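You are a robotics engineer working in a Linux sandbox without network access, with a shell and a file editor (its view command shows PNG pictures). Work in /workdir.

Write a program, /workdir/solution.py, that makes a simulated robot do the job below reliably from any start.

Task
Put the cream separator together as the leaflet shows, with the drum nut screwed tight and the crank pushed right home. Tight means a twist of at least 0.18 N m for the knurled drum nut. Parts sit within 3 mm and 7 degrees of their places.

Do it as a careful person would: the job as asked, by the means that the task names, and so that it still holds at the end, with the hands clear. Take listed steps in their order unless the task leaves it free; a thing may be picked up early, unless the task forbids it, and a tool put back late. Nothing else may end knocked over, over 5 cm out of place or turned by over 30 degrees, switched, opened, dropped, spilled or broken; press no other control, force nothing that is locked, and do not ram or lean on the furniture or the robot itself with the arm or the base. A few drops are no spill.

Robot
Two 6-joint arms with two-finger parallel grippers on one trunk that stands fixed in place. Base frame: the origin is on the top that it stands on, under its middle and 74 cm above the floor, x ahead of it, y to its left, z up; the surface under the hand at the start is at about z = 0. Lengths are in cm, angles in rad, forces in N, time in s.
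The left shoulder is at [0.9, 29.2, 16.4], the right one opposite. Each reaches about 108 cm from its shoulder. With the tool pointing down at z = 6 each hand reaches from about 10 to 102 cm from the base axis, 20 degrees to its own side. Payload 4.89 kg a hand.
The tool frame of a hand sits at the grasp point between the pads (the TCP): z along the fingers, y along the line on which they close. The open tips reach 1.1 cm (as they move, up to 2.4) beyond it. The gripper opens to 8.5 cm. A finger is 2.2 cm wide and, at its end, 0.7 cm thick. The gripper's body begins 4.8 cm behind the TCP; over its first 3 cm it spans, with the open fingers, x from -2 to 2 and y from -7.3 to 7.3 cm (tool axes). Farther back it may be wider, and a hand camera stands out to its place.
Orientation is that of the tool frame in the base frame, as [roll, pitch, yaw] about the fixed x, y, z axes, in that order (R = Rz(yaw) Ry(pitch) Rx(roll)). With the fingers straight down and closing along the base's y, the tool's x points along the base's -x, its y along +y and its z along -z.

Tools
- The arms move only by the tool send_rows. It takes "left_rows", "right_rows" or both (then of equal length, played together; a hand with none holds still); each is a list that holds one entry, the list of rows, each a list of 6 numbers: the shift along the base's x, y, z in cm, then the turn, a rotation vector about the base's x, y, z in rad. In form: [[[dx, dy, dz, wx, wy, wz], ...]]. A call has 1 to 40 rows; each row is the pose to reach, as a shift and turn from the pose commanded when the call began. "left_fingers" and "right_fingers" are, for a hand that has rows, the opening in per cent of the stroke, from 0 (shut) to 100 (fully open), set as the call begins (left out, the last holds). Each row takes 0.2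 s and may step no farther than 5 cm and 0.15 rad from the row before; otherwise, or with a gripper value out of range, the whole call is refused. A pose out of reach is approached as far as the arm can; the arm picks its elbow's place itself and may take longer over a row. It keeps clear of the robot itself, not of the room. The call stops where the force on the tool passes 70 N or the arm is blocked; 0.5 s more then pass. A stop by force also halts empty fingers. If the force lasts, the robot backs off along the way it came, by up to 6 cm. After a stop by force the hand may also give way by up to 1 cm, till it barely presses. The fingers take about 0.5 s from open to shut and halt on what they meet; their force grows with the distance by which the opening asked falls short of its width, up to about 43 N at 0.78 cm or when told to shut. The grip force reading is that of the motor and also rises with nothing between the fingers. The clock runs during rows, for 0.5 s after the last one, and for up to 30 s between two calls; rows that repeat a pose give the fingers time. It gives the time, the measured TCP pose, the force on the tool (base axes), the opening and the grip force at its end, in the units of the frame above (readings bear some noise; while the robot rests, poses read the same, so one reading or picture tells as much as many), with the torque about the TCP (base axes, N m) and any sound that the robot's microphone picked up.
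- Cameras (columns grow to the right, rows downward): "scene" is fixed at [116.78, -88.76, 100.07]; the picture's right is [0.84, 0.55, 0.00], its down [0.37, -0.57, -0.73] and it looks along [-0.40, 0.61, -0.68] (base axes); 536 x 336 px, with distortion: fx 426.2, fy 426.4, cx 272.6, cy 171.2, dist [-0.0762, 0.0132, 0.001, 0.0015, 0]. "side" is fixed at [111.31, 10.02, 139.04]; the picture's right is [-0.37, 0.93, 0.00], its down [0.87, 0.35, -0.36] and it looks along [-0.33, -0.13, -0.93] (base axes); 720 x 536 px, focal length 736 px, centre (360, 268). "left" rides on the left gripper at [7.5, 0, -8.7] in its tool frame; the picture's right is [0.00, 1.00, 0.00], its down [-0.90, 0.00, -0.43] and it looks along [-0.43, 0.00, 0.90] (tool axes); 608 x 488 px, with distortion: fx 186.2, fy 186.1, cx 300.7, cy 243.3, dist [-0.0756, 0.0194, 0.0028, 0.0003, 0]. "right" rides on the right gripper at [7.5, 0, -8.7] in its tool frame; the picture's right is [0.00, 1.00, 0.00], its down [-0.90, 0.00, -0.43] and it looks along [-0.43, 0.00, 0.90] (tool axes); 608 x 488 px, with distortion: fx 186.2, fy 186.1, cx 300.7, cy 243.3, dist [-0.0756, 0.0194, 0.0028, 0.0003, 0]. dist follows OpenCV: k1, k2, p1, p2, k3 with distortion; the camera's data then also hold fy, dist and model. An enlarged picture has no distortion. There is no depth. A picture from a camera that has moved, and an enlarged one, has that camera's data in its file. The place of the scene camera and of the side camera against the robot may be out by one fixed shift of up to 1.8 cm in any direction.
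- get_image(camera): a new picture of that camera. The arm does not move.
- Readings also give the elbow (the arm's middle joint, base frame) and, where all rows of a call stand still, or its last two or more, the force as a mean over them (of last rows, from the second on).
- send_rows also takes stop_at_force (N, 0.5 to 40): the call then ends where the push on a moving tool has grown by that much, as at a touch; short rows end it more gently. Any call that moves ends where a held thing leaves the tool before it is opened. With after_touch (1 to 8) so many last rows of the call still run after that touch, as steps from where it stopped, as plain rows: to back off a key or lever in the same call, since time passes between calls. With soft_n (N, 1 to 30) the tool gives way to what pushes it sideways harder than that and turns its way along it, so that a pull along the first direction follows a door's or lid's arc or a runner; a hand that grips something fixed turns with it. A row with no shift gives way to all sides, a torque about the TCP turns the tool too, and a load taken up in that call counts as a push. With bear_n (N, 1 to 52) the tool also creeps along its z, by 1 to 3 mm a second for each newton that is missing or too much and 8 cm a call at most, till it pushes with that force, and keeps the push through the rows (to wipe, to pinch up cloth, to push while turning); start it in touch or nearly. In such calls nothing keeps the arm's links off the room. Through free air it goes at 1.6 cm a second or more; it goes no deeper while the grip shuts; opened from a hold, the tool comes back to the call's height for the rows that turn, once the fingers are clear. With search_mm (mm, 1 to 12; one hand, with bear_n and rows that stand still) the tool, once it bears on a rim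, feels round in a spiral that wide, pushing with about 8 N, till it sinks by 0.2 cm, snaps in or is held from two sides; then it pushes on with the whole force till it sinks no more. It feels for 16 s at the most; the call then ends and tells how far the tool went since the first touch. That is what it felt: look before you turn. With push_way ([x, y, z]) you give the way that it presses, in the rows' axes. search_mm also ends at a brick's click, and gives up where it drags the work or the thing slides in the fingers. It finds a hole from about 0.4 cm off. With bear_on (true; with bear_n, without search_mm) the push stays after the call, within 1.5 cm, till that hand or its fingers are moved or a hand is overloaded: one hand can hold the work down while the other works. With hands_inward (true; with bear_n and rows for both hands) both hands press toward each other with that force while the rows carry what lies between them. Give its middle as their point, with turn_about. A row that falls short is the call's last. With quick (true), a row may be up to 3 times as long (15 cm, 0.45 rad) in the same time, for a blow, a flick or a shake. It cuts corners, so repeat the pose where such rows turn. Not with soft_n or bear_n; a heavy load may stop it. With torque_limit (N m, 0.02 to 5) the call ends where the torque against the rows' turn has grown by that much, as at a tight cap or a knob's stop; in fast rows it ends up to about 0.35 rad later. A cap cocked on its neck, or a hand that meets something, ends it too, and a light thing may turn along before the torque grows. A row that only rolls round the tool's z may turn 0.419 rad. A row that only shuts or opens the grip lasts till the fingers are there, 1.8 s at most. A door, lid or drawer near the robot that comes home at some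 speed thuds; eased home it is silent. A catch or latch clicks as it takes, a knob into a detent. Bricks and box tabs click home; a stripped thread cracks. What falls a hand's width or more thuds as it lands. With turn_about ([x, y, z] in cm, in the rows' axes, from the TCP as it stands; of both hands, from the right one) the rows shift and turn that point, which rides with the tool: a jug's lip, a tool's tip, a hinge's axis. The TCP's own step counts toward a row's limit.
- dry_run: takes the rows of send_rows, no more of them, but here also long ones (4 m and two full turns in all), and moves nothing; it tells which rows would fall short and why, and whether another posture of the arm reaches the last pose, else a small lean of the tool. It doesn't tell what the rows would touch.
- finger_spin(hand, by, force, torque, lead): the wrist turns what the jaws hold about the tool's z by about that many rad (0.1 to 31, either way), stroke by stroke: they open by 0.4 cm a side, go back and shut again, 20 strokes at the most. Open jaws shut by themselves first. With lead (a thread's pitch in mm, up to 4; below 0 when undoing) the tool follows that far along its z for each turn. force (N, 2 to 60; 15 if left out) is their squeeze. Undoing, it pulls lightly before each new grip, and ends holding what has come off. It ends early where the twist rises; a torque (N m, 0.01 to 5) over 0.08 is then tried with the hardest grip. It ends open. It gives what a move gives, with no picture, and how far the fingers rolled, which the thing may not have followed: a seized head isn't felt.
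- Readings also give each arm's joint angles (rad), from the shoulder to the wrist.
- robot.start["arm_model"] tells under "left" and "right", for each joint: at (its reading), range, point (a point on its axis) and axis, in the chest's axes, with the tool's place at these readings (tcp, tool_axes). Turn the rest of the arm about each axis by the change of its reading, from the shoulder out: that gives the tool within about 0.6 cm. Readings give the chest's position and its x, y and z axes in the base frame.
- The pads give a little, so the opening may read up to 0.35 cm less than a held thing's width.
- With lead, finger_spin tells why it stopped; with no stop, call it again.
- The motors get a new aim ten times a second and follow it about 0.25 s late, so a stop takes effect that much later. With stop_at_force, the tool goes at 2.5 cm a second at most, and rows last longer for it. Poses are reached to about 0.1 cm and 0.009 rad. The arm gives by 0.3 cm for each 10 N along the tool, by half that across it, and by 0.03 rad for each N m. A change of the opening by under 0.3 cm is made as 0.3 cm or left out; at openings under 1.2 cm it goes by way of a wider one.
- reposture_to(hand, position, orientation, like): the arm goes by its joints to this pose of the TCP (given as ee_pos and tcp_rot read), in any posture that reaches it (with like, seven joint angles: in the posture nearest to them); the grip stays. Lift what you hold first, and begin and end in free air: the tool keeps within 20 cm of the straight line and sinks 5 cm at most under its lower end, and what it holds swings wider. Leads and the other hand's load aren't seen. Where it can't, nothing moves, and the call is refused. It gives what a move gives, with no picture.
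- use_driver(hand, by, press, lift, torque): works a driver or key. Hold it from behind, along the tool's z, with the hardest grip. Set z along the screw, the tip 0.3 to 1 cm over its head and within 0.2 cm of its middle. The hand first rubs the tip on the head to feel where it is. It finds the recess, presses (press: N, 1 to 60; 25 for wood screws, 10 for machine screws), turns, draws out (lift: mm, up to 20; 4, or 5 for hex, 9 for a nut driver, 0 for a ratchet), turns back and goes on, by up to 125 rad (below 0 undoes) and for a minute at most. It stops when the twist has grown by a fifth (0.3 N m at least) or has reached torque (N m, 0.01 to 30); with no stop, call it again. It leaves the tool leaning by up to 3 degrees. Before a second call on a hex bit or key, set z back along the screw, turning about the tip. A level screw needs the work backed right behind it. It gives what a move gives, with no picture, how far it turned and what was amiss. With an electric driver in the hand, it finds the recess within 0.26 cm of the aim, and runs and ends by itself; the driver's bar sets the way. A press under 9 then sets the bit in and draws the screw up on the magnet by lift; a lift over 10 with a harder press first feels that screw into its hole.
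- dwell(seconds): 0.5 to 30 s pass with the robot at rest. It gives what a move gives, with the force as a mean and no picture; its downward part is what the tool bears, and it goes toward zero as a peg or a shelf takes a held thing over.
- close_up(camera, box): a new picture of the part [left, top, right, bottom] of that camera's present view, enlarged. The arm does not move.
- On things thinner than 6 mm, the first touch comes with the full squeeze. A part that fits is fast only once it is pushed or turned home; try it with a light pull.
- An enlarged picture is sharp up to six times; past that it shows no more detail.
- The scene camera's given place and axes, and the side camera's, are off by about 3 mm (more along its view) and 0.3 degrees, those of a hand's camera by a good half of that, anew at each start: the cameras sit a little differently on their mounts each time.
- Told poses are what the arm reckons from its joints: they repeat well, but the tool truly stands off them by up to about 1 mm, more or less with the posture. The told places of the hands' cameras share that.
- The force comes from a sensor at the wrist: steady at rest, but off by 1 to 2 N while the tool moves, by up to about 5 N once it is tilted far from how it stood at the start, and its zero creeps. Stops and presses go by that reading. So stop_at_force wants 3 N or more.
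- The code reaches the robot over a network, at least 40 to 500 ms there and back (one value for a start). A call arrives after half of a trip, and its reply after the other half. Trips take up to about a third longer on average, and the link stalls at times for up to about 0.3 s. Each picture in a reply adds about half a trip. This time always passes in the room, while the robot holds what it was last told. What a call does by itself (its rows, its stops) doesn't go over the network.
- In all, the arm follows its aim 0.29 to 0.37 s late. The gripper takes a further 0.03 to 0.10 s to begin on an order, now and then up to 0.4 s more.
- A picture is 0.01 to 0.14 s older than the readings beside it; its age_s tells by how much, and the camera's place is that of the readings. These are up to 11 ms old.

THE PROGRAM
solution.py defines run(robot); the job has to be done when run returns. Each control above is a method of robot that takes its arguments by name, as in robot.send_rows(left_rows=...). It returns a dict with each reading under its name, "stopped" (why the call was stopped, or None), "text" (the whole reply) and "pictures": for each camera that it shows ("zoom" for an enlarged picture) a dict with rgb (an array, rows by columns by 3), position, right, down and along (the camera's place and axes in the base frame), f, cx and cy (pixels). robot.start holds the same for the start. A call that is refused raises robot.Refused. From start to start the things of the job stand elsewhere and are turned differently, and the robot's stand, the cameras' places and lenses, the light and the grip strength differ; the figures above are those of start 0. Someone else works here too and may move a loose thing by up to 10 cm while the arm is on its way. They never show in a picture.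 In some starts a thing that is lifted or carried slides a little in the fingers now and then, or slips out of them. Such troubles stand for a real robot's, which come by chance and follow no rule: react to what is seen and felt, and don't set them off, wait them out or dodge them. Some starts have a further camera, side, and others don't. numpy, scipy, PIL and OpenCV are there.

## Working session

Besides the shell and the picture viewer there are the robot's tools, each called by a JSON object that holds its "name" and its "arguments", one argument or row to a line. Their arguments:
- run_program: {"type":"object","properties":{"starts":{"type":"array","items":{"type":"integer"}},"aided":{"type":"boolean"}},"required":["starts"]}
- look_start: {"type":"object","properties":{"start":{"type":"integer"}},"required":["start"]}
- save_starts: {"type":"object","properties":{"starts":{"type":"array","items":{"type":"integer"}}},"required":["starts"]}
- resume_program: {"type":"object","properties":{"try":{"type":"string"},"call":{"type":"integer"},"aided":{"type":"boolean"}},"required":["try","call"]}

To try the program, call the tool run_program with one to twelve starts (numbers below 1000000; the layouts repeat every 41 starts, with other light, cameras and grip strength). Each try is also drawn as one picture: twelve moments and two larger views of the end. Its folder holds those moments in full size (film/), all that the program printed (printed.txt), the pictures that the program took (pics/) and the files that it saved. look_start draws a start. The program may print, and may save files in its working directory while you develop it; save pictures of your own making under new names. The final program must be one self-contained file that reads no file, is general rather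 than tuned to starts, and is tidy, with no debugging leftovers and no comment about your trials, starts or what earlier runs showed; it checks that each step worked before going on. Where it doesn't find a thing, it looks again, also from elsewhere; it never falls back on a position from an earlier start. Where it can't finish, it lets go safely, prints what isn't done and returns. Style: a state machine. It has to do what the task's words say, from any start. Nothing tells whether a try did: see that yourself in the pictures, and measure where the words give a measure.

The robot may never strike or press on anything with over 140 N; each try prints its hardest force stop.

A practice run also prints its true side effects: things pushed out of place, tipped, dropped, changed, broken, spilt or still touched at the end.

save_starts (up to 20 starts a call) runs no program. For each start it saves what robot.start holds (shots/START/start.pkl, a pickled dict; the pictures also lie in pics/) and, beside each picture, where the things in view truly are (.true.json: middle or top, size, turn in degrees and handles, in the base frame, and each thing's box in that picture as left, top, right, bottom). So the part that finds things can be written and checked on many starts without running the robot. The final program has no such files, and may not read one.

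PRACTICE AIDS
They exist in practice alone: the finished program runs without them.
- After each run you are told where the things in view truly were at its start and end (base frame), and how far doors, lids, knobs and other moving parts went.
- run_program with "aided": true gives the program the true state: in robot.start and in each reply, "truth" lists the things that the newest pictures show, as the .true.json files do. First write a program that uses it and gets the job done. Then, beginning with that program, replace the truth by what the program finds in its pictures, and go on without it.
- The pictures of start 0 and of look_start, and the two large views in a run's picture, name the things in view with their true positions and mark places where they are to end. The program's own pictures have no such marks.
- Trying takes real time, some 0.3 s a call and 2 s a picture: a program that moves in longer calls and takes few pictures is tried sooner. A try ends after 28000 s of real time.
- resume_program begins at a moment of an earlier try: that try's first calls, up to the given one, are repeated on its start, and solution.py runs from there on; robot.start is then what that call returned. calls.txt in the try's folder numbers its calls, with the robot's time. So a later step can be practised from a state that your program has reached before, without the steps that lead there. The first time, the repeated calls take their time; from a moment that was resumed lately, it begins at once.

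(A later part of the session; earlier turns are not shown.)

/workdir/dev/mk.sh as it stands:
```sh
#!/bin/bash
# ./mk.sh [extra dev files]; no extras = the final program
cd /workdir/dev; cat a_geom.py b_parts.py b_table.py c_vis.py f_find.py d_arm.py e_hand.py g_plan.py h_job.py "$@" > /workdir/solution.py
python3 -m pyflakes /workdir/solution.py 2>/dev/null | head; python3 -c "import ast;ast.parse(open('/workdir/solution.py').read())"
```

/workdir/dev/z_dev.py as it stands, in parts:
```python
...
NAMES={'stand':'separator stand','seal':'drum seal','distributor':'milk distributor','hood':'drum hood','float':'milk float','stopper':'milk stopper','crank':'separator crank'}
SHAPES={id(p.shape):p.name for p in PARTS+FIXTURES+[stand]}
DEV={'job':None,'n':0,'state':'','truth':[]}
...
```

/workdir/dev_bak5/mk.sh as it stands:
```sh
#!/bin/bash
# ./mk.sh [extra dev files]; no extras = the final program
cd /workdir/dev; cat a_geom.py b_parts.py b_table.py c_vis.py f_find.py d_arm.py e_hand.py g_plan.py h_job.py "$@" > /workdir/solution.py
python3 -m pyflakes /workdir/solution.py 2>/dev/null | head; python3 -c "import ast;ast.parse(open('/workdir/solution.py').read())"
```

```bash
cd /workdir/dev; cat h_job.py
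```

```text
# --------------------------------------------------------------- the job

State = enum.Enum("State", "SURVEY CHOOSE APPROACH TIP DRAG GRIP CARRY SET_DOWN AIM INSERT TIGHTEN RELEASE PUSH_HOME "
                           "CHECK INSPECT HUNT SEARCH FIND_STAND STEP_BACK POUR REVIEW FINISH END")

SIDES = {"left": 1, "right": -1}
AREAS = {"left": np.array([(16, -3), (82, 58)]), "right": np.array([(16, -60), (82, 3)])}
SEEN = 0.33  # the share of a part's edges that a close look must confirm
TRIES = 24  # for each step
TIGHT = 0.3  # N m
THREAD = 1.5  # mm a turn
FIXTURE_ROUNDS = ((0.25, np.arange(-7.5, 8, 1.5)), (0.2, np.arange(-40, 41, 2)))
TIPPED = 0.15  # rad, of the seal on its pedestal


def raised(ring):
    """The level pose that a seal takes as its highest point is pinched, once it is tipped on its pedestal."""
    if ring.tilt < TIPPED:
        return upright(ring.p + 0.75 * Z)
    high = level(heading(-ring.axis))
    return upright(ring.p + 2.82 * (unit(high - ring.axis * (high @ ring.axis)) - high), heading(high))


class Job:
    """The state machine. Each state is a method that gives the next state."""

    def __init__(self, robot):
        self.link = Link(robot)
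        self.hands = [Hand(self.link, side) for side in ("right", "left")]
        self.hand, self.onlooker = self.hands[0], Onlooker(self.link)
        self.fixtures, self.loose = [], []
        self.machine = None  # the stand with what has been put on it
        self.bench = None  # two corners (x, y) of what is known to be bench
        self.done = 0  # steps of the leaflet
        self.stages = []  # the machine's shape before each of them
        self.tries, self.searches, self.misses, self.pours = 0, 0, 0, 0
        self.shunned, self.dragged = [], []  # poses of the tool that failed, and directions in which the part was dragged
        self.target, self.plan = None, None
        self.spot = None  # where the part was last known to be
        self.stand_sought = False  # in this try
        self.tight = False
        self.shifted = []  # parts that have left their places again

    def run(self):
        state = State.SURVEY
        while state is not State.END:
            try:
                state = getattr(self, state.name.lower())()
            except self.link.robot.Refused as refusal:
                print("The robot refused a call:", refusal)
                state = State.END if state is State.FINISH else State.FINISH

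    # ---- helpers

    @property
    def step(self):
        return STEPS[self.done]

    @property
    def way(self):
        """The direction from which the present part comes to its place."""
        return self.machine.pose.R @ self.step.way

    @property
    def drop(self):
        """How far short of its place the held part is let go."""
        return self.step.drop + self.plan.grip.drop

    @property
    def known(self):
        return [thing for thing in [*self.fixtures, self.machine, *self.loose] if thing]

    def space(self, hand=None, without=None):
        """The room round a hand, with one thing left out."""
        hand = hand or self.hand
        other = self.hands[hand is self.hands[0]]
        return Space(hand, other.arm, other.joints if hand is self.hand else other.arm.solve(self.parking(other)),
                     [thing for thing in self.known if thing is not without])

    def travel(self, goal, opening=None, joints=None):
        """Takes the working hand to a pose by a clear way. Tells whether it got there."""
        hand = self.hand
        legs = plan_route(self.space(), goal, opening, joints)
        if legs is None:
            return False
        hand.move(*legs, step=3.0 if hand.held else 4.5, opening=opening)
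        return np.linalg.norm(hand.pose.p - goal.p) < 1 and np.linalg.norm(rotvec_of(goal.R @ hand.pose.R.T)) < 0.1

    def parking(self, hand):
        return pointing_down((29, 29 * SIDES[hand.side], 60))

    def use(self, hand):
        """Parks the working hand, if it is another, and works with this one from now on."""
        if hand is not self.hand:
            self.travel(self.parking(self.hand))
            self.hand = hand

    def overlook(self, shift=(0, 0)):
        """Pictures of the working hand's half of the bench, from two places."""
        hand, side, sights = self.hand, SIDES[self.hand.side], []
        for x, y, middle in ((57, 32, 30), (53, 9, 13)):
            places = [pointing_down((x + shift[0] - back, (y + shift[1] - back) * side, 42)) for back in (0, 3, 6, 9)]
            postures = [self.space().posture(place, []) or (None, np.inf) for place in places]
            if self.travel(places[np.argmin([max(cost, 0.3) for _, cost in postures])], 8.5):
                sights.append([hand.look([[x + a, middle * side + y + b, 0] for a in (-15.5, 15.5) for b in (-18, 18)], 0)
                               for x in (33.5, 64) for y in (-17.5, 17.5)])
        return sights

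    def look_round(self, points, height):
        """Pictures of these points from three sides, with the hand as little over this height as there is room for."""
        middle, views = (points.min(axis=0) + points.max(axis=0)) / 2 * [1, 1, 0], []
        if not self.hand.held:
            self.use(min(self.hands, key=lambda hand: abs(np.linalg.norm(middle - hand.arm.points[0]) - 50) - 25 * (hand is self.hand)))
        hand, space = self.hand, self.space()
        body = np.vstack([gripper(8.5).points[::7], *([hand.hold(hand.held.shape.hull)] if hand.held else [])])
        inward = unit((hand.arm.points[0] - middle) * [1, 1, 0])
        for side in np.array([-2, 0, 2]) * np.sign(-wrap(hand.pose.yaw - np.pi) + 1e-6):
            for back, rise, more in itertools.product((0, 8, -8, 16), (0, 4, 9, 15), (0, -0.5, 0.5)):
                place = pointing_down(middle + back * inward + Z * (height + rise), side + more)
                posture = space.room(place(body)) > 1.5 and space.posture(place, [])
                if posture and self.travel(place, None if hand.held else 8.5, posture[0]):
                    views.append(hand.look(points))
                    break
        return views

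    def find_leaflet(self, shift=(0, 0)):
        """Looks down on the leaflet's easel, which stands close to both upper arms."""
        if self.travel(pointing_down((33 + shift[0], 8 + shift[1], 52)), 8.5):
            view = TopView([self.hand.look([(x, y, 0) for x in (0, 45) for y in (-32, 48)], 0)])
            return find([leaflet], [([view], np.array([(18, -20), (48, 30)]))], (), FIXTURE_ROUNDS)
        return []

    def onlook(self, point, *others):
        """What the scene camera shows round a point near the machine. others are shapes and poses that may hide it."""
        return self.onlooker.look(point, self.machine, [blind for hand in self.hands for blind in hand.blinds], others)

    def calibrate_camera(self):
        """Looks at the bare stand from all round to learn how the working hand's camera sits."""
        views = []
        for height, yaw in ((27, -2), (15, -2), (15, 0), (27, 0), (27, 2), (15, 2)):
            if self.travel(pointing_down(self.machine.pose.p + Z * height, yaw), 8.5):
                views.append(self.hand.look(self.machine.points, 0.5))
        self.machine.pose, self.hand.correction = calibrate(STAND, self.machine.pose, views)

    def missing(self):
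        """The parts that are still to be put on and whose places aren't known."""
        wanted = [step.part for step in STEPS[self.done:]]
        for thing in self.loose:
            if thing.part in wanted:
                wanted.remove(thing.part)
        return wanted

    def retry(self, why, state=State.CHOOSE):
        """Begins the step anew with empty fingers."""
        print(f"{self.step.part.name}: {why}")
        self.hand.held, self.tries, self.stand_sought = None, self.tries + 1, False
        return state if self.tries < TRIES else State.FINISH

    def mislaid(self, why, spot):
        """Begins the step anew with a look round the spot where the part was; from near its place it may have slid home."""
        self.spot = spot
        near = np.linalg.norm((spot - self.machine.pose(self.step.seat.p))[:2]) < 6
        return self.retry(why, State.INSPECT if near else State.HUNT)

    def holds(self):
        """Whether the fingers still stand as wide as the part."""
        hand, grip = self.hand, self.plan.grip
        if hand.slipped:
            hand.slipped = False
            hand.fingers(grip.ask)
        return abs(hand.opening - grip.width) < 0.3

    def lost(self, in_the_air=True):
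        """What to do when the fingers no longer hold the part as they took it."""
        hand = self.hand
        if in_the_air and hand.opening > self.plan.grip.ask + 0.15:
            return State.SET_DOWN
        spot = hand.load(self.step.part.shape.middle)
        self.let_go(4)
        return self.mislaid("it has left the fingers", spot)

    def follow_machine(self, views, *others):
        """Fits the machine's pose to pictures in which others may hide it. Tells whether they leave no need to seek it."""
        fit = fit_shape(self.machine.shape, self.machine.pose, views, (0.25, 0.25, 0.03, 0, 0, 0.01), others)
        if fit.support > SEEN * 0.7:
            self.machine.pose = fit.pose
        return fit.support > SEEN * 0.7 or fit.count < 60 or self.stand_sought

    def engaged(self, thing):
        """Whether a thing has got hold of its place on the machine, or is just about to."""
        step, pose = self.step, self.machine.pose.inv() @ thing.pose
        out = (pose.p - step.seat.p) @ step.way
        return (out < step.mouth - 0.1 and np.linalg.norm(pose.p - step.seat.p - out * step.way) < 0.5
                and pose.tilt < 0.25 and (not thing.part.period or abs(wrap(pose.yaw - step.seat.yaw)) < 0.3))

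    def handling(self, thing):
        """A search for the ways to bring this thing to its place; the working hand's space comes first in it."""
        spaces = [self.space(hand, thing) for hand in sorted(self.hands, key=lambda hand: hand is not self.hand)]
        return Handling(spaces, self.step, self.machine.pose, thing.pose.R, free_spots(spaces[0], thing, self.bench))

    def best_grasp(self, thing, hands=1, grips=None):
        """The best way to take a thing with the working hand, or with either of two; its cost is that of the whole way."""
        sunk = thing.sunk(self.fixtures, 0.2)
        thing.pose = thing.pose.shifted(Z * sunk * (0 < sunk < 0.45))
        search, grips = self.handling(thing), grips or thing.part.grips
        if self.on_pedestal(thing):
            thing, grips = Thing(seal, raised(thing.pose)), RAISED_WALL if thing.pose.tilt > TIPPED else grips
        for rank, space in enumerate(search.spaces[:hands]):
            search.take(space, thing, grips, 0.5 * rank, shunned=self.shunned)
        plan = search.solve()
        if plan:
            plan.cost = search.cost
        return plan

    def best_set_down(self):
        """Where to put the held thing down so that the next grasp gets further; else, where to put it down at all."""
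        hand, grip = self.hand, self.plan.grip
        search, shape = self.handling(Thing(self.step.part, hand.load)), self.step.part.shape
        search.put(search.spaces[0], grip, hand.hold)
        poses = [resting(shape, turn(Z * yaw) @ DOWN @ hand.hold.R, 1.0) for yaw in np.arange(8) * FULL / 8]
        poses = [pose.shifted(spot - pose(shape.middle) * [1, 1, 0]) for pose in poses for spot, _ in search.spots]
        return search.solve() or search.aside or plan_release(search.spaces[0], grip, hand.hold, poses, 3 * Z, hand.joints)

    def on_pedestal(self, thing):
        return thing.part is seal and any(fixture.part is pedestal and np.linalg.norm(thing.middle - fixture.middle) < 1.6
                                          for fixture in self.fixtures)

    def measure(self, thing):
        """Looks closely at a thing under the hand and notes its pose. Tells whether it is there."""
        hand, space = self.hand, self.space(without=thing)
        others = beside(thing, self.known)
        views, spin = [hand.look(thing.points, 1.2)], 0.1 * bool(thing.part.period)
        fit = fit_anew(thing.shape, thing.pose, views, (0.5, 0.5, 0.1, 0.1, 0.1, spin), others, thing.pose.R)
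        if fit.count < 60:
            fit = Fit(thing.pose)
        elif fit.support < SEEN * 0.7:
            return False
        levels = [*space.floor(fit.pose(thing.shape.hull)), 1.7 if thing.part in (seal, disc, brass_cone) else 0.0]
        rest = min(levels, key=lambda height: abs(height - fit.pose.p[2]))
        if fit.pose.tilt < 0.2 and abs(rest - fit.pose.p[2]) < 0.4:
            flat = Pose(fit.pose.p + views[0].rays(views[0].project(fit.pose.p)) * (rest - fit.pose.p[2])
                        / views[0].rays(views[0].project(fit.pose.p))[2], swing(fit.pose.axis, Z) @ fit.pose.R)
            level_fit = fit_shape(thing.shape, flat, views, (0.2, 0.2, 0.02, 0, 0, spin), others)
            if level_fit.support > max(fit.support - 0.07, SEEN):
                thing.pose = level_fit.pose
                return True
        for yaw in (1.2, -1.2, 0.6, -0.6):
            aside = hand.pose.turned(turn(Z * yaw), thing.middle)
            joints = hand.arm.solve(aside, hand.joints)
            if joints is not None and self.travel(aside, joints=joints):
                views.append(hand.look(fit.pose(thing.shape.hull), 1.0))
                break
        fit = fit_anew(thing.shape, fit.pose, views, (0.4, 0.4, 0.4, 0.1, 0.1, spin), others, fit.pose.R)
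        thing.pose = fit.pose
        return fit.support > SEEN

    def recheck(self, sights):
        """Follows the known loose things that have been shifted a little, and forgets those that are gone."""
        for thing in list(self.loose):
            views = [view for view in itertools.chain(*sights) if view.shows(view.project(thing.pose(thing.shape.hull))).all()]
            fit = fit_shape(thing.shape, thing.pose, views, (0.03, 0.03, 0.03, 0.01, 0.01, 0.01), beside(thing, self.known), (0.07,))
            if fit.count > 60 and fit.support < SEEN * 0.8:
                if settle(thing, views, self.known, WIDE[:4]).support < SEEN * 1.2:
                    self.loose.remove(thing)

    def gather(self, part, sights, area):
        """Looks for a part in an area, however it lies, and makes sure of it from close by. Tells whether it is there."""
        found = locate(part, sights, area, self.known)[:3] if sights else []
        for thing in found:
            if thing.support > SEEN * 0.6:
                self.loose.append(thing)
                views, spot = self.look_round(thing.points, thing.top + 5), thing.middle
                self.loose.remove(thing)
                rivals = [settle(other, views, self.known) for other in found if np.linalg.norm(other.middle - spot) < 2.5]
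                best = max(rivals, key=lambda rival: rival.support)
                if best.support > SEEN:
                    self.loose.append(best)
< truncated lines 280-487 >
...e, self.machine.pose)]
        views, best = [hand.look(hand.load(thing.shape.hull), 0.9), *views], Fit(hand.load)
        tool, pads = hand.pose, hand.pose(Z * (tip_reach(hand.opening) - 0.5))
        for shift, angle in [(0, 0), (0.6, 0), (0, 0.2), (0, -0.2), (1.2, 0), (0.6, 0.4), (0.6, -0.4)]:
            start = hand.load.shifted(-Z * shift).turned(turn(tool.R[:, 1] * angle), pads)
            fit = fit_shape(thing.shape, start, views, (0.3, 0.1, 0.2, 0.04, 0.1, 0.06), others, frame=tool.R)
            best = fit if fit.support > best.support + 0.03 else best
            if best.support > SEEN * 1.5:
                break
        hand.hold = tool.inv() @ best.pose
        return best.support > SEEN * 0.8

    def aim(self):
        """Looks at the part and the machine, and sets the part right before its place."""
        hand, step, machine = self.hand, self.step, self.machine
        top = machine.points[np.linalg.norm(machine.points - hand.load.p, axis=1) < 16]
        if not self.follow_machine([hand.look(top, 0.5)], (hand.held.shape, hand.load)):
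            return State.FIND_STAND
        seen = self.see_load(self.onlook(hand.load.p - 2 * self.way, (hand.held.shape, hand.load)))
        if not self.holds() or not seen:
            return self.lost()
        seat = machine.pose @ step.seat.shifted(step.way * self.drop)
        spin = heading(seat.R.T @ hand.load.R[:, 0])
        spin -= wrap(spin, step.part.period) if step.part.period else 0.0
        goal = seat @ Pose(R=turn(Z * spin)) @ hand.hold.inv()
        if np.linalg.norm(rotvec_of(goal.R @ self.plan.tool.R.T)) > 0.15:
            return State.CARRY
        self.plan.tool = goal
        return State.INSERT

    def short(self):
        """How far the held part is from where it is to be let go."""
        return float((self.hand.load.p - (self.plan.tool @ self.hand.hold).p) @ self.way)

    def insert(self):
        """Lowers the part by feel, and presses it home."""
        hand, step, way = self.hand, self.step, self.way
        goal = self.plan.tool.shifted(-way * 0.25)
        hand.creep(goal, way, [step.mouth - self.drop + 0.25])
        if not self.holds():
            return self.lost(in_the_air=False)
        if step.part is drum and 0.3 < self.short() < 1.2:
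            self.turn_onto_spindle()
        elif self.short() > 0.3:
            hand.bear(-way, 8, search_mm=3)
            if self.short() > 0.3 and self.holds():
                hand.creep(goal.shifted(hand.pose.p - goal.p - way * ((hand.pose.p - goal.p) @ way)), way, force=6.0)
            elif step.part is crank:
                hand.move(hand.pose.shifted(-way * self.short()), step=0.4)
        if not self.holds():
            return self.lost(in_the_air=False)
        if self.short() > 0.3:
            hand.move(hand.pose.shifted(way * (step.travel - self.drop - self.short())), step=1.5)
            if not self.holds():
                return self.lost(in_the_air=False)
            self.misses += 1
            print(f"{step.part.name}: it doesn't go on")
            return State.AIM if self.misses < 3 else State.SET_DOWN
        if step.press:
            hand.bear(-way, step.press)
        return State.TIGHTEN if step.part is nut else State.RELEASE

    def turn_onto_spindle(self):
        """Turns the drum bottom under a light push till its square socket drops onto the spindle."""
        hand = self.hand
        for _ in range(6):
            start = hand.pose
            hand.play([start.turned(turn(-Z * 0.04 * (i + 1))) for i in range(8)], bear_n=5, torque_limit=0.1)
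            if self.short() < 0.65 or not self.holds():
                break
        hand.move(hand.pose.turned(turn(Z * 0.05)))
        hand.bear(-Z, 8)

    def tighten(self):
        """Starts the nut on its thread, takes it at its full depth, and spins it down till it is tight.

        A nut that lies the wrong way up slides down its thread and never gets tight.
        """
        hand, start, thing = self.hand, self.hand.pose, self.hand.held
        hand.play([start.turned(turn(-Z * 0.14 * (i + 1))) for i in range(27)], bear_n=5, torque_limit=0.15)
        thing.pose = hand.load
        high = max(thing.pose.p[2] - self.machine.pose(self.step.seat.p)[2], 0)
        above = hand.pose(Z * tip_reach(hand.opening))[2] - thing.pose.p[2] - 0.25
        if above > 0.1:
            hand.fingers(self.plan.grip.open)
            hand.move(hand.pose.shifted(-Z * above), step=0.5)
        for _ in range(int(high * 10 / THREAD * FULL / 14 + 1.8)):
            reply = self.link.call("finger_spin", hand=hand.side, by=14, force=25, torque=TIGHT, lead=THREAD)
            self.tight = "torque asked" in reply["text"]
            if self.tight:
                break
        self.let_go(3)
        if self.tight:
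            return State.CHECK
        self.tries += 5
        if high > 0.25:
            return self.retry("it doesn't get tight", State.INSPECT)
        thing.pose = thing.pose.turned(turn(X * np.pi), thing.middle)
        self.loose.append(thing)
        return self.retry("it lies the wrong way up")

    def release(self):
        """Lets go of the part. The fingers rise over the machine's top, or come out from under the crank's hub."""
        hand, out = self.hand, self.plan.grip.way_out(self.hand.pose)
        if self.step.part is crank:
            self.let_go(4, 2 * unit(out * [1, 1, 0]) * (out[2] < 0.72))
            return State.PUSH_HOME
        top = max(self.machine.top, Thing(self.step.part, hand.load).top)
        self.let_go(max(5, (top + 1 - hand.pose(Z * tip_reach(0.0))[2]) * (out[2] > 0.9)))
        return State.CHECK

    def push_home(self):
        """Pushes the crank onto its shaft with the shut fingers, and eases them off again."""
        way, seat, back = self.way, self.machine.pose @ self.step.seat, self.step.mouth + 0.6
        plans = filter(None, [plan_push(self.space(hand), seat(X * 2.4), way, back) for hand in self.hands])
        plan = min(plans, key=lambda plan: plan.cost + 1.5 * (plan.hand is not self.hand), default=None)
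        if plan:
            self.loose.append(Thing(crank, seat.shifted(way * self.step.drop)))
            self.use(plan.hand)
            arrived = self.travel(plan.tool.shifted(way * back), 0.0, plan.joints)
            self.loose.pop()
            if arrived:
                hand = self.hand
                hand.creep(plan.tool.shifted(-way * 0.4), way, [self.step.drop + 0.4])
                hand.bear(-way, 10)
                hand.play([hand.pose.shifted(way * out) for out in (0.05, 0.1, 0.15, 0.2, 0.3, 0.4, 0.6, 1, 1.5, 2, 2.5, 2.5)])
        return State.CHECK

    def sits(self, views):
        """Whether the pictures show the part in its place, rather than short of it, or what it would hide there."""
        step, machine = self.step, self.machine
        free = np.r_[0.08 + 0.15 * step.way, 0.02, 0.02, 0.03 * bool(step.part.period)]
        seat, others = machine.pose @ step.seat, [(machine.shape, machine.pose)]
        fits = [fit_shape(step.part.shape, seat.shifted(self.way * out), views, free, others, frame=machine.pose.R)
                for out in (0, 0.5, 1.0)]
        fit = max(fits, key=lambda fit: fit.support + 0.02 * (fit is fits[0]))
        bare, covered = (fit_shape(machine.shape, machine.pose, views, np.zeros(6), others, (0.06,))
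                         for others in ([], [(step.part.shape, fit.pose)]))
        hidden = (bare.support * bare.count - covered.support * covered.count) / max(bare.count - covered.count, 30)
        return (fit.support > max(SEEN * 0.8, hidden) and np.linalg.norm(fit.pose.p - seat.p) < 0.28
                and np.linalg.norm(rotvec_of(fit.pose.R @ seat.R.T)) < 0.1 and (self.tight or step.part is not nut))

    def next_step(self):
        self.stages.append(self.machine.shape)
        self.machine.shape = self.machine.shape.joined(self.step.part.shape, self.step.seat)
        self.done, self.tries, self.misses, self.shunned, self.dragged = self.done + 1, 0, 0, [], []
        self.stand_sought = False
        return State.CHOOSE if self.done < len(STEPS) else State.REVIEW

    def check(self):
        """Looks whether the part that was just let go sits in its place."""
        shape, seat = self.step.part.shape, self.machine.pose @ self.step.seat
        views = [self.hand.look(seat(shape.hull), 2.5 if self.step.part is crank else 1.2)]
        found = self.follow_machine(views, (shape, seat))
        return self.next_step() if found and self.sits(views + self.onlook(seat.p, (shape, seat))) else State.INSPECT

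    def inspect(self):
        """Looks from several sides whether the part is on the machine, in its place or on its way there."""
        step, machine = self.step, self.machine
        seat = machine.pose @ step.seat
        outline = np.vstack([seat.shifted(self.way * out)(step.part.shape.hull) for out in (0, step.travel)])
        views = self.look_round(outline, max(machine.top, outline[:, 2].max()) + 5)
        if not self.follow_machine(views, (step.part.shape, seat)):
            return State.FIND_STAND
        seat = machine.pose @ step.seat
        views += self.onlook(seat.p, (step.part.shape, seat))
        if self.sits(views):
            return self.next_step()
        things = [settle(Thing(step.part, seat.shifted(self.way * out)), views, self.known, WIDE[1:])
                  for out in np.arange(0.3, step.travel, 0.6)]
        thing = max(things, key=lambda thing: thing.support * ((thing.pose.p - seat.p) @ self.way > -0.2))
        if thing.support > SEEN * 1.3 and (thing.pose.p - seat.p) @ self.way > -0.2:
            self.loose.append(thing)
            return self.retry("it doesn't sit in its place")
        self.spot = seat.p
        return self.retry("it isn't in its place", State.HUNT if step.part in self.missing() else State.CHOOSE)

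    def hunt(self):
        """Looks round the spot where the part was last known to be, for it and for what it may have knocked aside."""
        part, area = self.step.part, self.spot[:2] + 13 * AROUND
        under = np.vstack([thing.points for thing in self.known if thing.part is not leaflet])
        top = under[np.linalg.norm(under[:, :2] - self.spot[:2], axis=1) < 13, 2].max(initial=0)
        corners = np.array([(x, y, z) for x in area[:, 0] for y in area[:, 1] for z in (0, 0.5 * top)])
        sights = [[view] for view in self.look_round(corners, max(top + 12, 26))]
        before = self.missing()
        self.recheck(sights)
        for other in [part] + [other for other in set(self.missing()) if self.missing().count(other) > before.count(other)]:
            self.gather(other, sights, area)
        return State.CHOOSE

    def search(self):
        """Looks over the whole bench for the part, each time from other places."""
        shift = ((0, 0), (-7, -6), (6, 5), (7, -7), (-6, 6))[self.searches % 5]
        self.searches += 1
        for hand in sorted(self.hands, key=lambda hand: hand is not self.hand):
            self.use(hand)
            sights = self.overlook(shift)
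            self.recheck(sights)
            if self.gather(self.step.part, sights, AREAS[hand.side]):
                return State.CHOOSE
        self.tries += 4
        return self.retry("not found", State.INSPECT)

    def find_stand(self):
        """Looks for the machine round its old place, where it doesn't show."""
        machine, area = self.machine, self.machine.pose.p[:2] + 12 * AROUND
        corners = np.array([(x, y, 0) for x in area[:, 0] for y in area[:, 1]])
        views = self.look_round(corners, machine.top + 16)
        tops = [TopView([view], machine.top / 2, area + 12 * AROUND) for view in views]
        axes = [turn(Z * yaw) @ machine.pose.R for yaw in np.arange(-0.7, 0.71, 0.07)]
        poses = scan(Part("machine", machine.shape, period=FULL), tops, area, axes, (0.0,)) if views else []
        fits = [fit_shape(machine.shape, pose, views, (0.4, 0.4, 0.02, 0, 0, 0.05), blurs=WIDE) for pose in [machine.pose, *poses]]
        machine.pose = max(fits, key=lambda fit: fit.support).pose
        self.stand_sought = True
        return State.INSPECT if not self.hand.held else State.CARRY if self.holds() else self.lost()

    def step_back(self):
        """Takes the chamber off again, where the float lies in it so that no finger fits beside it."""
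        self.loose.remove(self.target)
        self.done, self.pours, self.machine.shape = self.done - 1, self.pours + 1, self.stages.pop()
        self.target = Thing(chamber, self.machine.pose @ self.step.seat)
        self.loose.append(self.target)
        self.plan = self.best_grasp(self.target, 2, [TO_POUR])
        if self.plan is None:
            return State.CHOOSE
        self.use(self.plan.hand)
        return State.GRIP

    def pour(self):
        """Rolls the held chamber over, low over a free spot, and back again."""
        hand, space = self.hand, self.space()
        plan = plan_pour(space, hand.hold, free_spots(space, Thing(chamber, hand.load), self.bench))
        if plan and self.travel(plan.tool, joints=plan.joints):
            rolls = [plan.tool @ Pose(R=turn(Z * angle)) for angle in np.linspace(0, -np.copysign(2.8, plan.joints[5]), 13)]
            hand.move(rolls[1:])
            self.link.call("dwell", seconds=1.0)
            hand.move([pose.shifted(Z * 4) for pose in rolls[::-1]])
        return State.CARRY if self.holds() else self.lost()

    def review(self):
        """Looks from three sides whether the parts that still show have kept their places."""
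        views = self.look_round(self.machine.points, self.machine.top + 6)
        self.follow_machine(views)
        placed = {step.part: (step.part.shape, self.machine.pose @ step.seat) for step in STEPS}
        placed[stand] = STAND, self.machine.pose
        for part in (steel_spout, cream_spout, tank, stopper, crank):
            (shape, seat), others = placed[part], [placed[other] for other in placed if other is not part]
            fit = fit_shape(shape, seat, views, (0.05, 0.05, 0.05, 0.01, 0.01, 0.05 * bool(part.period)), others)
            turned = np.linalg.norm(rotvec_of(fit.pose.R @ seat.R.T))
            if fit.count > 60 and (fit.support < SEEN * 0.6 or np.linalg.norm(fit.pose.p - seat.p) > 0.3 or turned > 0.12):
                self.shifted.append(part.name)
        return State.FINISH

    def finish(self):
        """Lets go of what is held, takes the hands away and tells what isn't done."""
        hand = self.hand
        if hand.held:
            lowest = hand.load(hand.held.shape.hull)[:, 2].min()
            hand.creep(hand.pose.shifted(-Z * lowest), Z, force=3.0)
            self.let_go(6)
        self.travel(self.parking(hand))
        left = self.shifted + [step.part.name for step in STEPS[self.done:]]
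        print("Not in place: " + ", ".join(left) if left else "The separator is put together.")
        return State.END


def run(robot):
    Job(robot).run()
```

```bash
cd /workdir/dev; sed -n 278,490p h_job.py
```

```text
                if best.support > SEEN:
                    self.loose.append(best)
                    return True
        return False

    def stand_off(self, plan, thing, distance):
        """Takes the open hand to where its finger tips are this far short of the thing."""
        out = plan.grip.way_out(plan.tool)
        inside = (thing.points @ out).max() - (plan.tool(gripper(plan.grip.open).hull) @ out).min()
        return self.travel(plan.tool.shifted(out * (min(inside, 3.5) + distance)), plan.grip.open, plan.joints)

    def reach_for(self, plan, thing):
        """Brings the open fingers round a thing. Tells whether they got there."""
        hand, out = self.hand, plan.grip.way_out(plan.tool)
        if not self.stand_off(plan, thing, 1.0):
            return False
        for force in (4.0, 5.0):
            hand.creep(plan.tool, out, force=force)
            if np.linalg.norm(hand.pose.p - plan.tool.p) < 0.2:
                return True
        hand.move(hand.pose.shifted(out * 3), step=1.5)
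        return False

    def poke(self, thing, grips, stroke, force):
        """Sets the shut fingers by a thing, as one of grips tells, and takes them through the shifts of a stroke.

        Gives how far they got.
        """
        hand, space = self.hand, self.space(without=thing)
        plans = filter(None, (plan_grasp(space, thing, tool, grip) for _, tool, grip in grasps(thing, grips)))
        plan = min(plans, key=lambda plan: plan.cost, default=None)
        if plan is None or not self.reach_for(plan, thing):
            return np.zeros(3)
        hand.play([plan.tool.shifted(shift) for shift in stroke], stop_at_force=force)
        reached = hand.pose.p - plan.tool.p
        hand.move(hand.pose.shifted(0.3 * (Z - unit(stroke[-1]) * [1, 1, 0])), hand.pose.shifted(Z * 3), step=1.5)
        return reached

    def let_go(self, distance, first=0 * Z):
        """Opens the fingers and draws them off, after a first shift."""
        hand, grip = self.hand, self.plan.grip
        hand.fingers(grip.open)
        hand.held, free = None, hand.pose.shifted(first)
        hand.move([free, free.shifted(grip.way_out(free) * distance)], step=2.0)

    # ---- states

    def survey(self):
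        """Finds the stand, learns both cameras' places on it, and finds all other things."""
        right, left = self.hands
        self.use(left)
        for shift in ((0, 0), (-6, -5), (5, 6)):
            self.fixtures, sights = self.fixtures or self.find_leaflet(shift), {}
            for hand in (left, right):
                self.use(hand)
                sights[hand] = self.overlook(shift)
            middle = [TopView(views[-1]) for views in sights.values() if views]
            found = find([stand], [(middle, np.array([(30, -20), (75, 32)]))], self.fixtures)
            if found:
                break
        else:
            return State.FINISH
        self.machine, halves = found[0], {}
        for hand in (left, right):
            self.use(hand)
            self.calibrate_camera()
            for view in itertools.chain(*sights[hand]):
                view.camera = view.camera @ hand.correction
            halves[hand] = [TopView(views) for views in sights[hand]]
        for part, hand, area, rounds in ((mat, left, [(35, 15), (70, 55)], FIXTURE_ROUNDS),
                                         (tray, right, [(25, -50), (55, -10)], FIXTURE_ROUNDS),
                                         (tub, left, [(10, 40), (50, 80)], [(0.1, FIXTURE_ROUNDS[0][1])])):
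            self.fixtures += find([part], [(halves[hand], np.array(area))], self.fixtures, rounds)
        self.fixtures += [Thing(pedestal, thing.pose) for thing in self.fixtures if thing.part is tray]
        self.loose = find(self.missing(), [(halves[hand], AREAS[hand.side]) for hand in self.hands], self.known)
        for hand in self.hands:
            for part in self.missing():
                self.gather(part, sights[hand], AREAS[hand.side])
        under = np.vstack([thing.points[:, :2] for thing in self.known if thing.part is not tub])
        self.bench = np.array([under.min(axis=0) - [0, 4], under.max(axis=0) + [0, 4]])
        return State.CHOOSE

    def choose(self):
        """Picks the thing, the hand and the grasp for the present step."""
        things = [thing for thing in self.loose if thing.part is self.step.part]
        if not things:
            return State.SEARCH
        on_machine = [thing for thing in things if self.machine.shape.distance(self.machine.pose, thing.points[::5]).min() < 0.6]
        things, options = on_machine or things, []
        if self.step.part is crank and self.engaged(things[0]):
            self.loose.remove(things[0])
            return State.PUSH_HOME
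        for thing in sorted(things, key=lambda thing: thing.pose.tilt + 0.01 * np.linalg.norm(thing.middle - self.machine.middle)):
            plan = self.best_grasp(thing, hands=2)
            options += [(thing, plan)] if plan else []
            if plan and plan.cost < 2:
                break
        if not options:
            self.target = things[0]
            return State.STEP_BACK if on_machine and self.step.part is milk_float and self.pours < 3 else State.DRAG
        self.target, self.plan = min(options, key=lambda option: option[1].cost)
        self.use(self.plan.hand)
        return State.APPROACH

    def approach(self):
        """Goes over the thing, looks whether and just how it lies there, and plans the grasp anew."""
        thing, plan = self.target, self.plan
        if not self.stand_off(plan, thing, 3.5):
            self.shunned.append(plan.tool)
            return self.retry("no way to it", State.CHOOSE if len(self.shunned) % 3 else State.DRAG)
        if not self.measure(thing):
            self.loose.remove(thing)
            return self.mislaid("it isn't where it was", thing.middle)
        self.plan = self.best_grasp(thing)
        if self.on_pedestal(thing) and (self.plan is None or thing.pose.tilt < TIPPED):
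            self.shunned += [plan.tool] * bool(self.tries)
            return State.TIP
        return State.GRIP if self.plan else self.retry("no way to take it")

    def tip(self):
        """Nudges the seal's rim off its pedestal and presses it down, so that the far side rises and a finger fits inside."""
        hand, ring = self.hand, self.target
        ring.pose = upright(np.r_[ring.pose.p[:2], LEVELS[2]])
        pinch = self.best_grasp(ring)
        if pinch is None:
            return self.retry("no way to take it")
        high = pinch.tool(Z * tip_reach(0.5) + X * 1.1 * np.sign(-pinch.tool.R[2, 0])) - ring.pose.p
        ring.pose = upright(ring.pose.p, heading(-high))
        out, shares = ring.pose.R[:, 0], np.arange(1, 13)[:, None] / 12
        nudged = self.poke(ring, BEHIND_RIM, 1.2 * out * shares, 4.0)
        ring.pose = ring.pose.shifted(out * max(nudged @ out - 0.3, 0))
        if not self.poke(ring, ON_RIM, 0.25 * out * shares ** 3 - 0.82 * Z * shares, 11.0).any():
            self.shunned.append(pinch.tool)
            return self.retry("no way to tip it")
        ring.pose = ring.pose.turned(turn(np.cross(Z, out) * 0.28))
        self.plan, self.tries = pinch, self.tries + 1
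        return State.APPROACH if self.tries < TRIES else State.FINISH

    def drag(self):
        """Drags a thing that the fingers can't get round toward free ground."""
        thing = self.target
        options = filter(None, [plan_drag(self.space(hand, thing), thing, self.bench, self.dragged) for hand in self.hands])
        plan, way = min(options, key=lambda option: option[0].cost + (option[0].hand is not self.hand), default=(None, None))
        if plan:
            self.use(plan.hand)
            self.dragged.append(way)
            if self.travel(plan.tool.shifted(Z * 2.5), 0.0, plan.joints):
                hand = self.hand
                hand.creep(plan.tool.shifted(-Z * 0.8), Z, force=3.0)
                hand.play([hand.pose.shifted(way * 0.4 * (i + 1)) for i in range(10)], bear_n=4, soft_n=8)
                hand.move(hand.pose.shifted(Z * 4), step=1.5)
        self.loose.remove(thing)
        return self.mislaid("there is no room to take it", thing.middle)

    def grip(self):
        """Takes the thing and lifts it clear."""
        hand, thing, plan = self.hand, self.target, self.plan
        self.loose.remove(thing)
        reached = self.reach_for(plan, thing)
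        if reached:
            hand.fingers(plan.grip.ask)
        if not reached or not self.holds():
            if reached:
                self.let_go(4)
            self.loose.append(thing)
            self.shunned.append(plan.tool)
            return self.retry("the fingers missed it", State.CHOOSE if len(self.shunned) % 3 else State.DRAG)
        hand.held, hand.hold = thing, hand.pose.inv() @ plan.tool @ plan.hold
        if thing.part is nut and self.engaged(thing):
            return State.TIGHTEN
        hand.move(hand.pose.shifted(Z * 2.5), step=1.0)
        if not self.holds():
            return self.lost(in_the_air=False)
        return State.POUR if plan.grip is TO_POUR else State.CARRY

    def carry(self):
        """Brings the part before its place, if it can go there as it is held."""
        hand, step = self.hand, self.step
        plan = plan_seating(self.space(), self.plan.grip, hand.hold, step, self.machine.pose, hand.joints)
        if plan is None:
            return State.SET_DOWN
        self.plan = plan
        arrived = self.travel(plan.tool.shifted(self.way * (step.travel - self.drop + 0.5)), joints=plan.joints)
        if not self.holds():
            return self.lost()
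        return State.AIM if arrived else State.SET_DOWN

    def set_down(self):
        """Puts the part on a free spot, to take it anew. One that has slid out of its grip goes down by feel."""
        hand, thing = self.hand, self.hand.held
        plan = self.best_set_down()
        if plan is None:
            return State.FINISH
        self.travel(plan.tool.shifted(Z * (2 if self.holds() else 5)), joints=plan.joints)
        aimed, sure = plan.tool @ hand.hold, self.holds()
        if hand.opening < plan.grip.ask + 0.15:
            return self.lost()
        sure = sure and self.see_load()
        goal = aimed @ hand.hold.inv() if sure else plan.tool
        hand.creep(goal.shifted((hand.pose.p - goal.p) * [1, 1, 0] - Z * 1.2), Z, [1.2], force=3.0)
        thing.pose, self.spot = hand.load, hand.load(thing.shape.middle)
        sure = sure and self.holds() and thing.part.at_rest(thing.pose.R)
        self.let_go(5)
        self.loose += [thing] if sure else []
        blocked, self.misses = self.misses >= 3, 0
        return self.retry("put down to be taken anew", State.HUNT if not sure else State.INSPECT if blocked else State.CHOOSE)

    def see_load(self, views=()):
        """Looks how the held thing sits in the fingers. Tells whether it shows there."""
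        hand, thing, others = self.hand, self.hand.held, [(self.machine.shape, self.machine.pose)]
        views, best = [hand.look(hand.load(thing.shape.hull), 0.9), *views], Fit(hand.load)
        tool, pads = hand.pose, hand.pose(Z * (tip_reach(hand.opening) - 0.5))
        for shift, angle in [(0, 0), (0.6, 0), (0, 0.2), (0, -0.2), (1.2, 0), (0.6, 0.4), (0.6, -0.4)]:
```

```bash
cd /workdir/dev; sed -i 's/^SHAPES={id(p.shape)/PARTS=list(dict.fromkeys(s.part for s in STEPS))\nSHAPES={id(p.shape)/' z_dev.py; sed -n 1,20p t_plan.py; sed -n 30,95p z_dev.py; cat t_w10.py
```

```text
# offline planning test on surveyed layouts
import os; os.environ['OMP_NUM_THREADS']='1'; os.environ['OPENBLAS_NUM_THREADS']='1'
import sys; sys.path.insert(0,'/workdir/dev')
from ut import *
globals().update(G:=lib('a_geom.py','b_parts.py','b_table.py','c_vis.py','f_find.py','d_arm.py','e_hand.py','g_plan.py','h_job.py'))
import pickle,time
from multiprocessing import Pool
class Fake:
    class Refused(Exception): pass
    def __init__(s,n): s.start=pickle.load(open(f'/workdir/shots/{n%41}/start.pkl','rb'))
def put(h,P,j=None):
    j=h.arm.solve(P,j); L=h.link.last=dict(h.link.last)
    L[h.side+'_ee_pos']=P.p; L[h.side+'_tcp_rot']=Rotation.from_matrix(P.R).as_euler('xyz'); L[h.side+'_joint angles']=np.insert(j,2,0)
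def make(n,f=None):
    J=Job(Fake(n)); PB={p.name:p for p in PARTS+FIXTURES+[stand]}
    th=[Thing(PB[nm],Pose(p,R),s) for nm,p,R,s in pickle.load(open(f or f'/workdir/surveys/{n}_found.pkl','rb'))]
    J.fixtures=[t for t in th if t.part in FIXTURES]; J.machine=[t for t in th if t.part is stand][0]; J.loose=[t for t in th if t.part in PARTS]
    for t in J.fixtures+[J.machine]: t.pose.p[2]=0
    if not f: J.fixtures+=[Thing(pedestal,t.pose) for t in J.fixtures if t.part is tray]
    u=np.vstack([t.points[:,:2] for t in th if t.part is not tub]); J.bench=np.array([u.min(0)-[0,4],u.max(0)+[0,4]])
    if r.get('truth'): DEV['truth']=r['truth']
    job=DEV['job']; h=job.hand
    opts={k:(r2(v) if not isinstance(v,str) else v) for k,v in a.items() if not k.endswith('_rows') and k not in('hand','push_way')}
    notes=[l[:230] for l in r['text'].split('\n') if not l.startswith(('clock','left_','right_','chest','stops so far','Nothing in')) and 'joints allow' not in l and 'changed by as much as was asked' not in l and l.strip()]
    if control!='close_up' and (notes or r['stopped'] or set(opts)-{'left_fingers','right_fingers'} or opts):
        print('    c%d %s %s -> %s w%.2f F%s T%s'%(DEV['calls'],control.replace('send_rows',''),str(opts).replace("'",''),r2(h.pose.p),h.opening,r2(h.force,1),r2(h.reading('torque'))),('load '+ps(h.load)) if h.held else '',' | '.join(notes))
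    return r
Link.call=call
def logged(name):
    f=getattr(Job,name)
    def g(self):
        DEV['job']=self; DEV['state']=name; t=time.process_time()
        print('%s %s %s t=%.0f c%d'%(name.upper(),STEPS[self.done].part.name if self.done<len(STEPS) else '',self.hand.side,self.link.last['clock'],DEV.get('calls',0)),flush=True)
        s=f(self)
        if name=='survey' and self.machine:
            for h in self.hands: print('   calib',h.side,r2(h.correction.p),r2(np.degrees(rotvec_of(h.correction.R))))
            print('   '+'; '.join('%s %s %.2f'%(t.part.name,ps(t.pose),t.support) for t in [self.machine]+self.fixtures+self.loose),'missing',[p.name for p in self.missing()])
            pickle.dump([(t.part.name,t.pose.p,t.pose.R,t.support) for t in [self.machine]+self.fixtures+self.loose],open('found.pkl','wb'))
        if name=='search': print('   '+'; '.join('%s %s %.2f'%(t.part.name,ps(t.pose),t.support) for t in self.loose if t.part is self.step.part),'missing',[p.name for p in self.missing()])
        if name in('choose','approach','carry') and self.plan: print('      plan',self.hand.side,'cost %.2f lean %.0f'%(self.plan.cost,np.degrees(lean_of(self.plan.tool))),r2(self.plan.tool.p),'j',r2(self.plan.joints,1),'cpu %.1f'%(time.process_time()-t))
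        return s
    setattr(Job,name,g)
for s_ in State:
    if s_ is not State.END: logged(s_.name.lower())

_onlook=Onlooker.look
def onlook(self,point,machine,blinds,others=()):
    DEV['quiet']=True; t=time.process_time()
    v=_onlook(self,point,machine,blinds,others); DEV['quiet']=False
    s=_fit(machine.shape,machine.pose,v,np.zeros(6),others,(0.04,)) if v else Fit(None)
    print('      onlook',len(v),None if self.error is None else r2(self.error),'s%.2f n%d cpu%.1f'%(s.support,s.count,time.process_time()-t))
    return v
Onlooker.look=onlook

import sys
_run=run
def run(robot):
    sys.stdout=open('log.txt','w',buffering=1)
    try: _run(robot)
    except Exception:
        import traceback; print('crash',traceback.format_exc()[-500:].replace('\n',' | '))
    finally: sys.stdout=sys.__stdout__; print(''.join(l for l in open('log.txt') if l[0].islower() or l.startswith(('Not in','The '))) [-700:])

def raw_view(v): return dict(jpg=cv2.imencode('.png',v.rgb)[1],p=v.camera.p,R=v.camera.R,f=v.f,centre=v.centre,blind=[(b.p,b.R) for _,b in v.blinds[:1]])
def raw_things(ts): return [(t.part.name,t.pose.p,t.pose.R,t.support) for t in ts]
def truth_of(part,m):
    T=sorted([t for t in DEV['truth'] if t['name']==NAMES.get(part.name,part.name)],key=lambda t:np.linalg.norm(m-t['centre']))
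    return ('err %s t%s'%(r2(m-T[0]['centre'],1),T[0]['tilt'])) if T else ''
_locate=locate
def locate(part,sights,area,known):
    DEV['quiet']=True; t=time.process_time(); n=DEV['loc']=DEV.get('loc',0)+1
    pickle.dump(dict(part=part.name,sights=[[raw_view(v) for v in s] for s in sights],area=area,known=raw_things(known),done=DEV['job'].done,truth=DEV['truth']),open('loc%02d.pkl'%n,'wb'))
    r=_locate(part,sights,area,known); DEV['quiet']=False
    print('      locate L%d %s cpu%.0f:'%(n,part.name,time.process_time()-t),'; '.join('%s %.2f %s'%(ps(x.pose),x.support,truth_of(part,x.middle)) for x in r[:3]))
    return r
_recheck=Job.recheck
def recheck(self,sights):
    DEV['quiet']=True; before={t:t.pose for t in self.loose}; _recheck(self,sights); DEV['quiet']=False
    ch=['%s %s'%(t.part.name,'gone %.2f'%t.support if t not in self.loose else 'moved %s %.2f'%(r2(t.pose.p-P.p),t.support)) for t,P in before.items() if t not in self.loose or t.pose is not P]
    if ch: print('      recheck','; '.join(ch))
Job.recheck=recheck
_retry=Job.retry
def retry(self,why,*a):
    if 'left the' in why: print('      LOST at',r2(self.spot,1),'stand',r2(self.machine.pose.p[:2],1))
    return _retry(self,why,*a)
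Job.retry=retry
from t_plan import *
import collections
J=make(10,'/workdir/runs/039_start10/found.pkl')
K=9
for s in STEPS[:K]:
    J.machine.shape=J.machine.shape.joined(s.part.shape,s.seat); J.done+=1
    J.loose.remove([t for t in J.loose if t.part is s.part and t.pose.p[0]<73][0])
t=[t for t in J.loose if t.part is disc][0]
print(t.pose.p,t.pose.axis,J.bench)
th=pickle.load(open('/workdir/runs/039_start10/loc03.pkl','rb'))
print([x for x in th['truth'] if 'disc' in x['name'] and x['centre'][0]>70])
t.pose=Pose([74.25,-51.8,0.41],t.pose.R)
h=J.hands[0]; sp=J.space(h,t)
C=collections.Counter()
for c,tool,grip in grasps(t,disc.grips):
    out=grip.way_out(tool); k=disc.grips.index(grip)
    if min(sp.headroom(tool(gripper(w).hull)) for w in (grip.open, grip.width)) < 0.04: C[k,'floor']+=1; continue
    if min(gripper(grip.open).distance(tool.shifted(out*d), t.points).min() for d in (0, 1, 2.5)) < 0.03: C[k,'own']+=1; continue
    if min(sp.gripper_room(tool.shifted(s),grip.open) for s in (0*out,2*out,4*out,2.5*Z))<.12: C[k,'room']+=1; continue
    p=sp.posture(tool,[6*Z,6*out])
    if p is None:
        j=h.arm.solve(tool); C[k,'ik' if j is None else 'arm%.0f,%.0f'%sp.arm_room(j)]+=1; continue
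    C[k,'ok']+=1
print(sorted(C.items()))
print(plan_drag(sp,t,J.bench,[]))
P=pointing_down(np.r_[74.25,-51.8,4.5],0); j=h.arm.solve(P); print(j, sp.arm_room(j), sp.gripper_room(P,0))
```

```bash
cd /workdir/dev; sed -i 's/^import pickle,time$/import pickle,time\nPARTS=list(dict.fromkeys(s.part for s in STEPS))/' t_plan.py; ./mk.sh z_dev.py; timeout 500 python3 t_w10.py; nproc; cp -r /workdir/dev /workdir/dev_bak6
```

```text
[ 74.26387336 -51.6046148    0.57356518] [ 0.19955758 -0.09468437  0.9753008 ] [[ 21.00506399 -60.60550901]
 [ 76.81145428  44.62400405]]
[{'name': 'cone disc', 'centre': [74.5, -51.8, 1.3], 'size': [5.2, 5.2, 1.6], 'yaw': 112.0, 'tilt': 12, 'foot_top_z': [-0.2, 2.8]}]
[((0, 'floor'), 24), ((1, 'arm-1,2'), 23), ((1, 'ik'), 1), ((2, 'floor'), 1298), ((2, 'ik'), 1), ((2, 'ok'), 1)]
(<Plan object at 0x7f5379c9b6f0>, array([0.5      , 0.8660254, 0.       ]))
[-0.33884948  0.6335192   1.53195751  2.16546904  1.57083986 -0.33852921] (3.2389928693973395, 0.5662824556424404) 1.0
2
```

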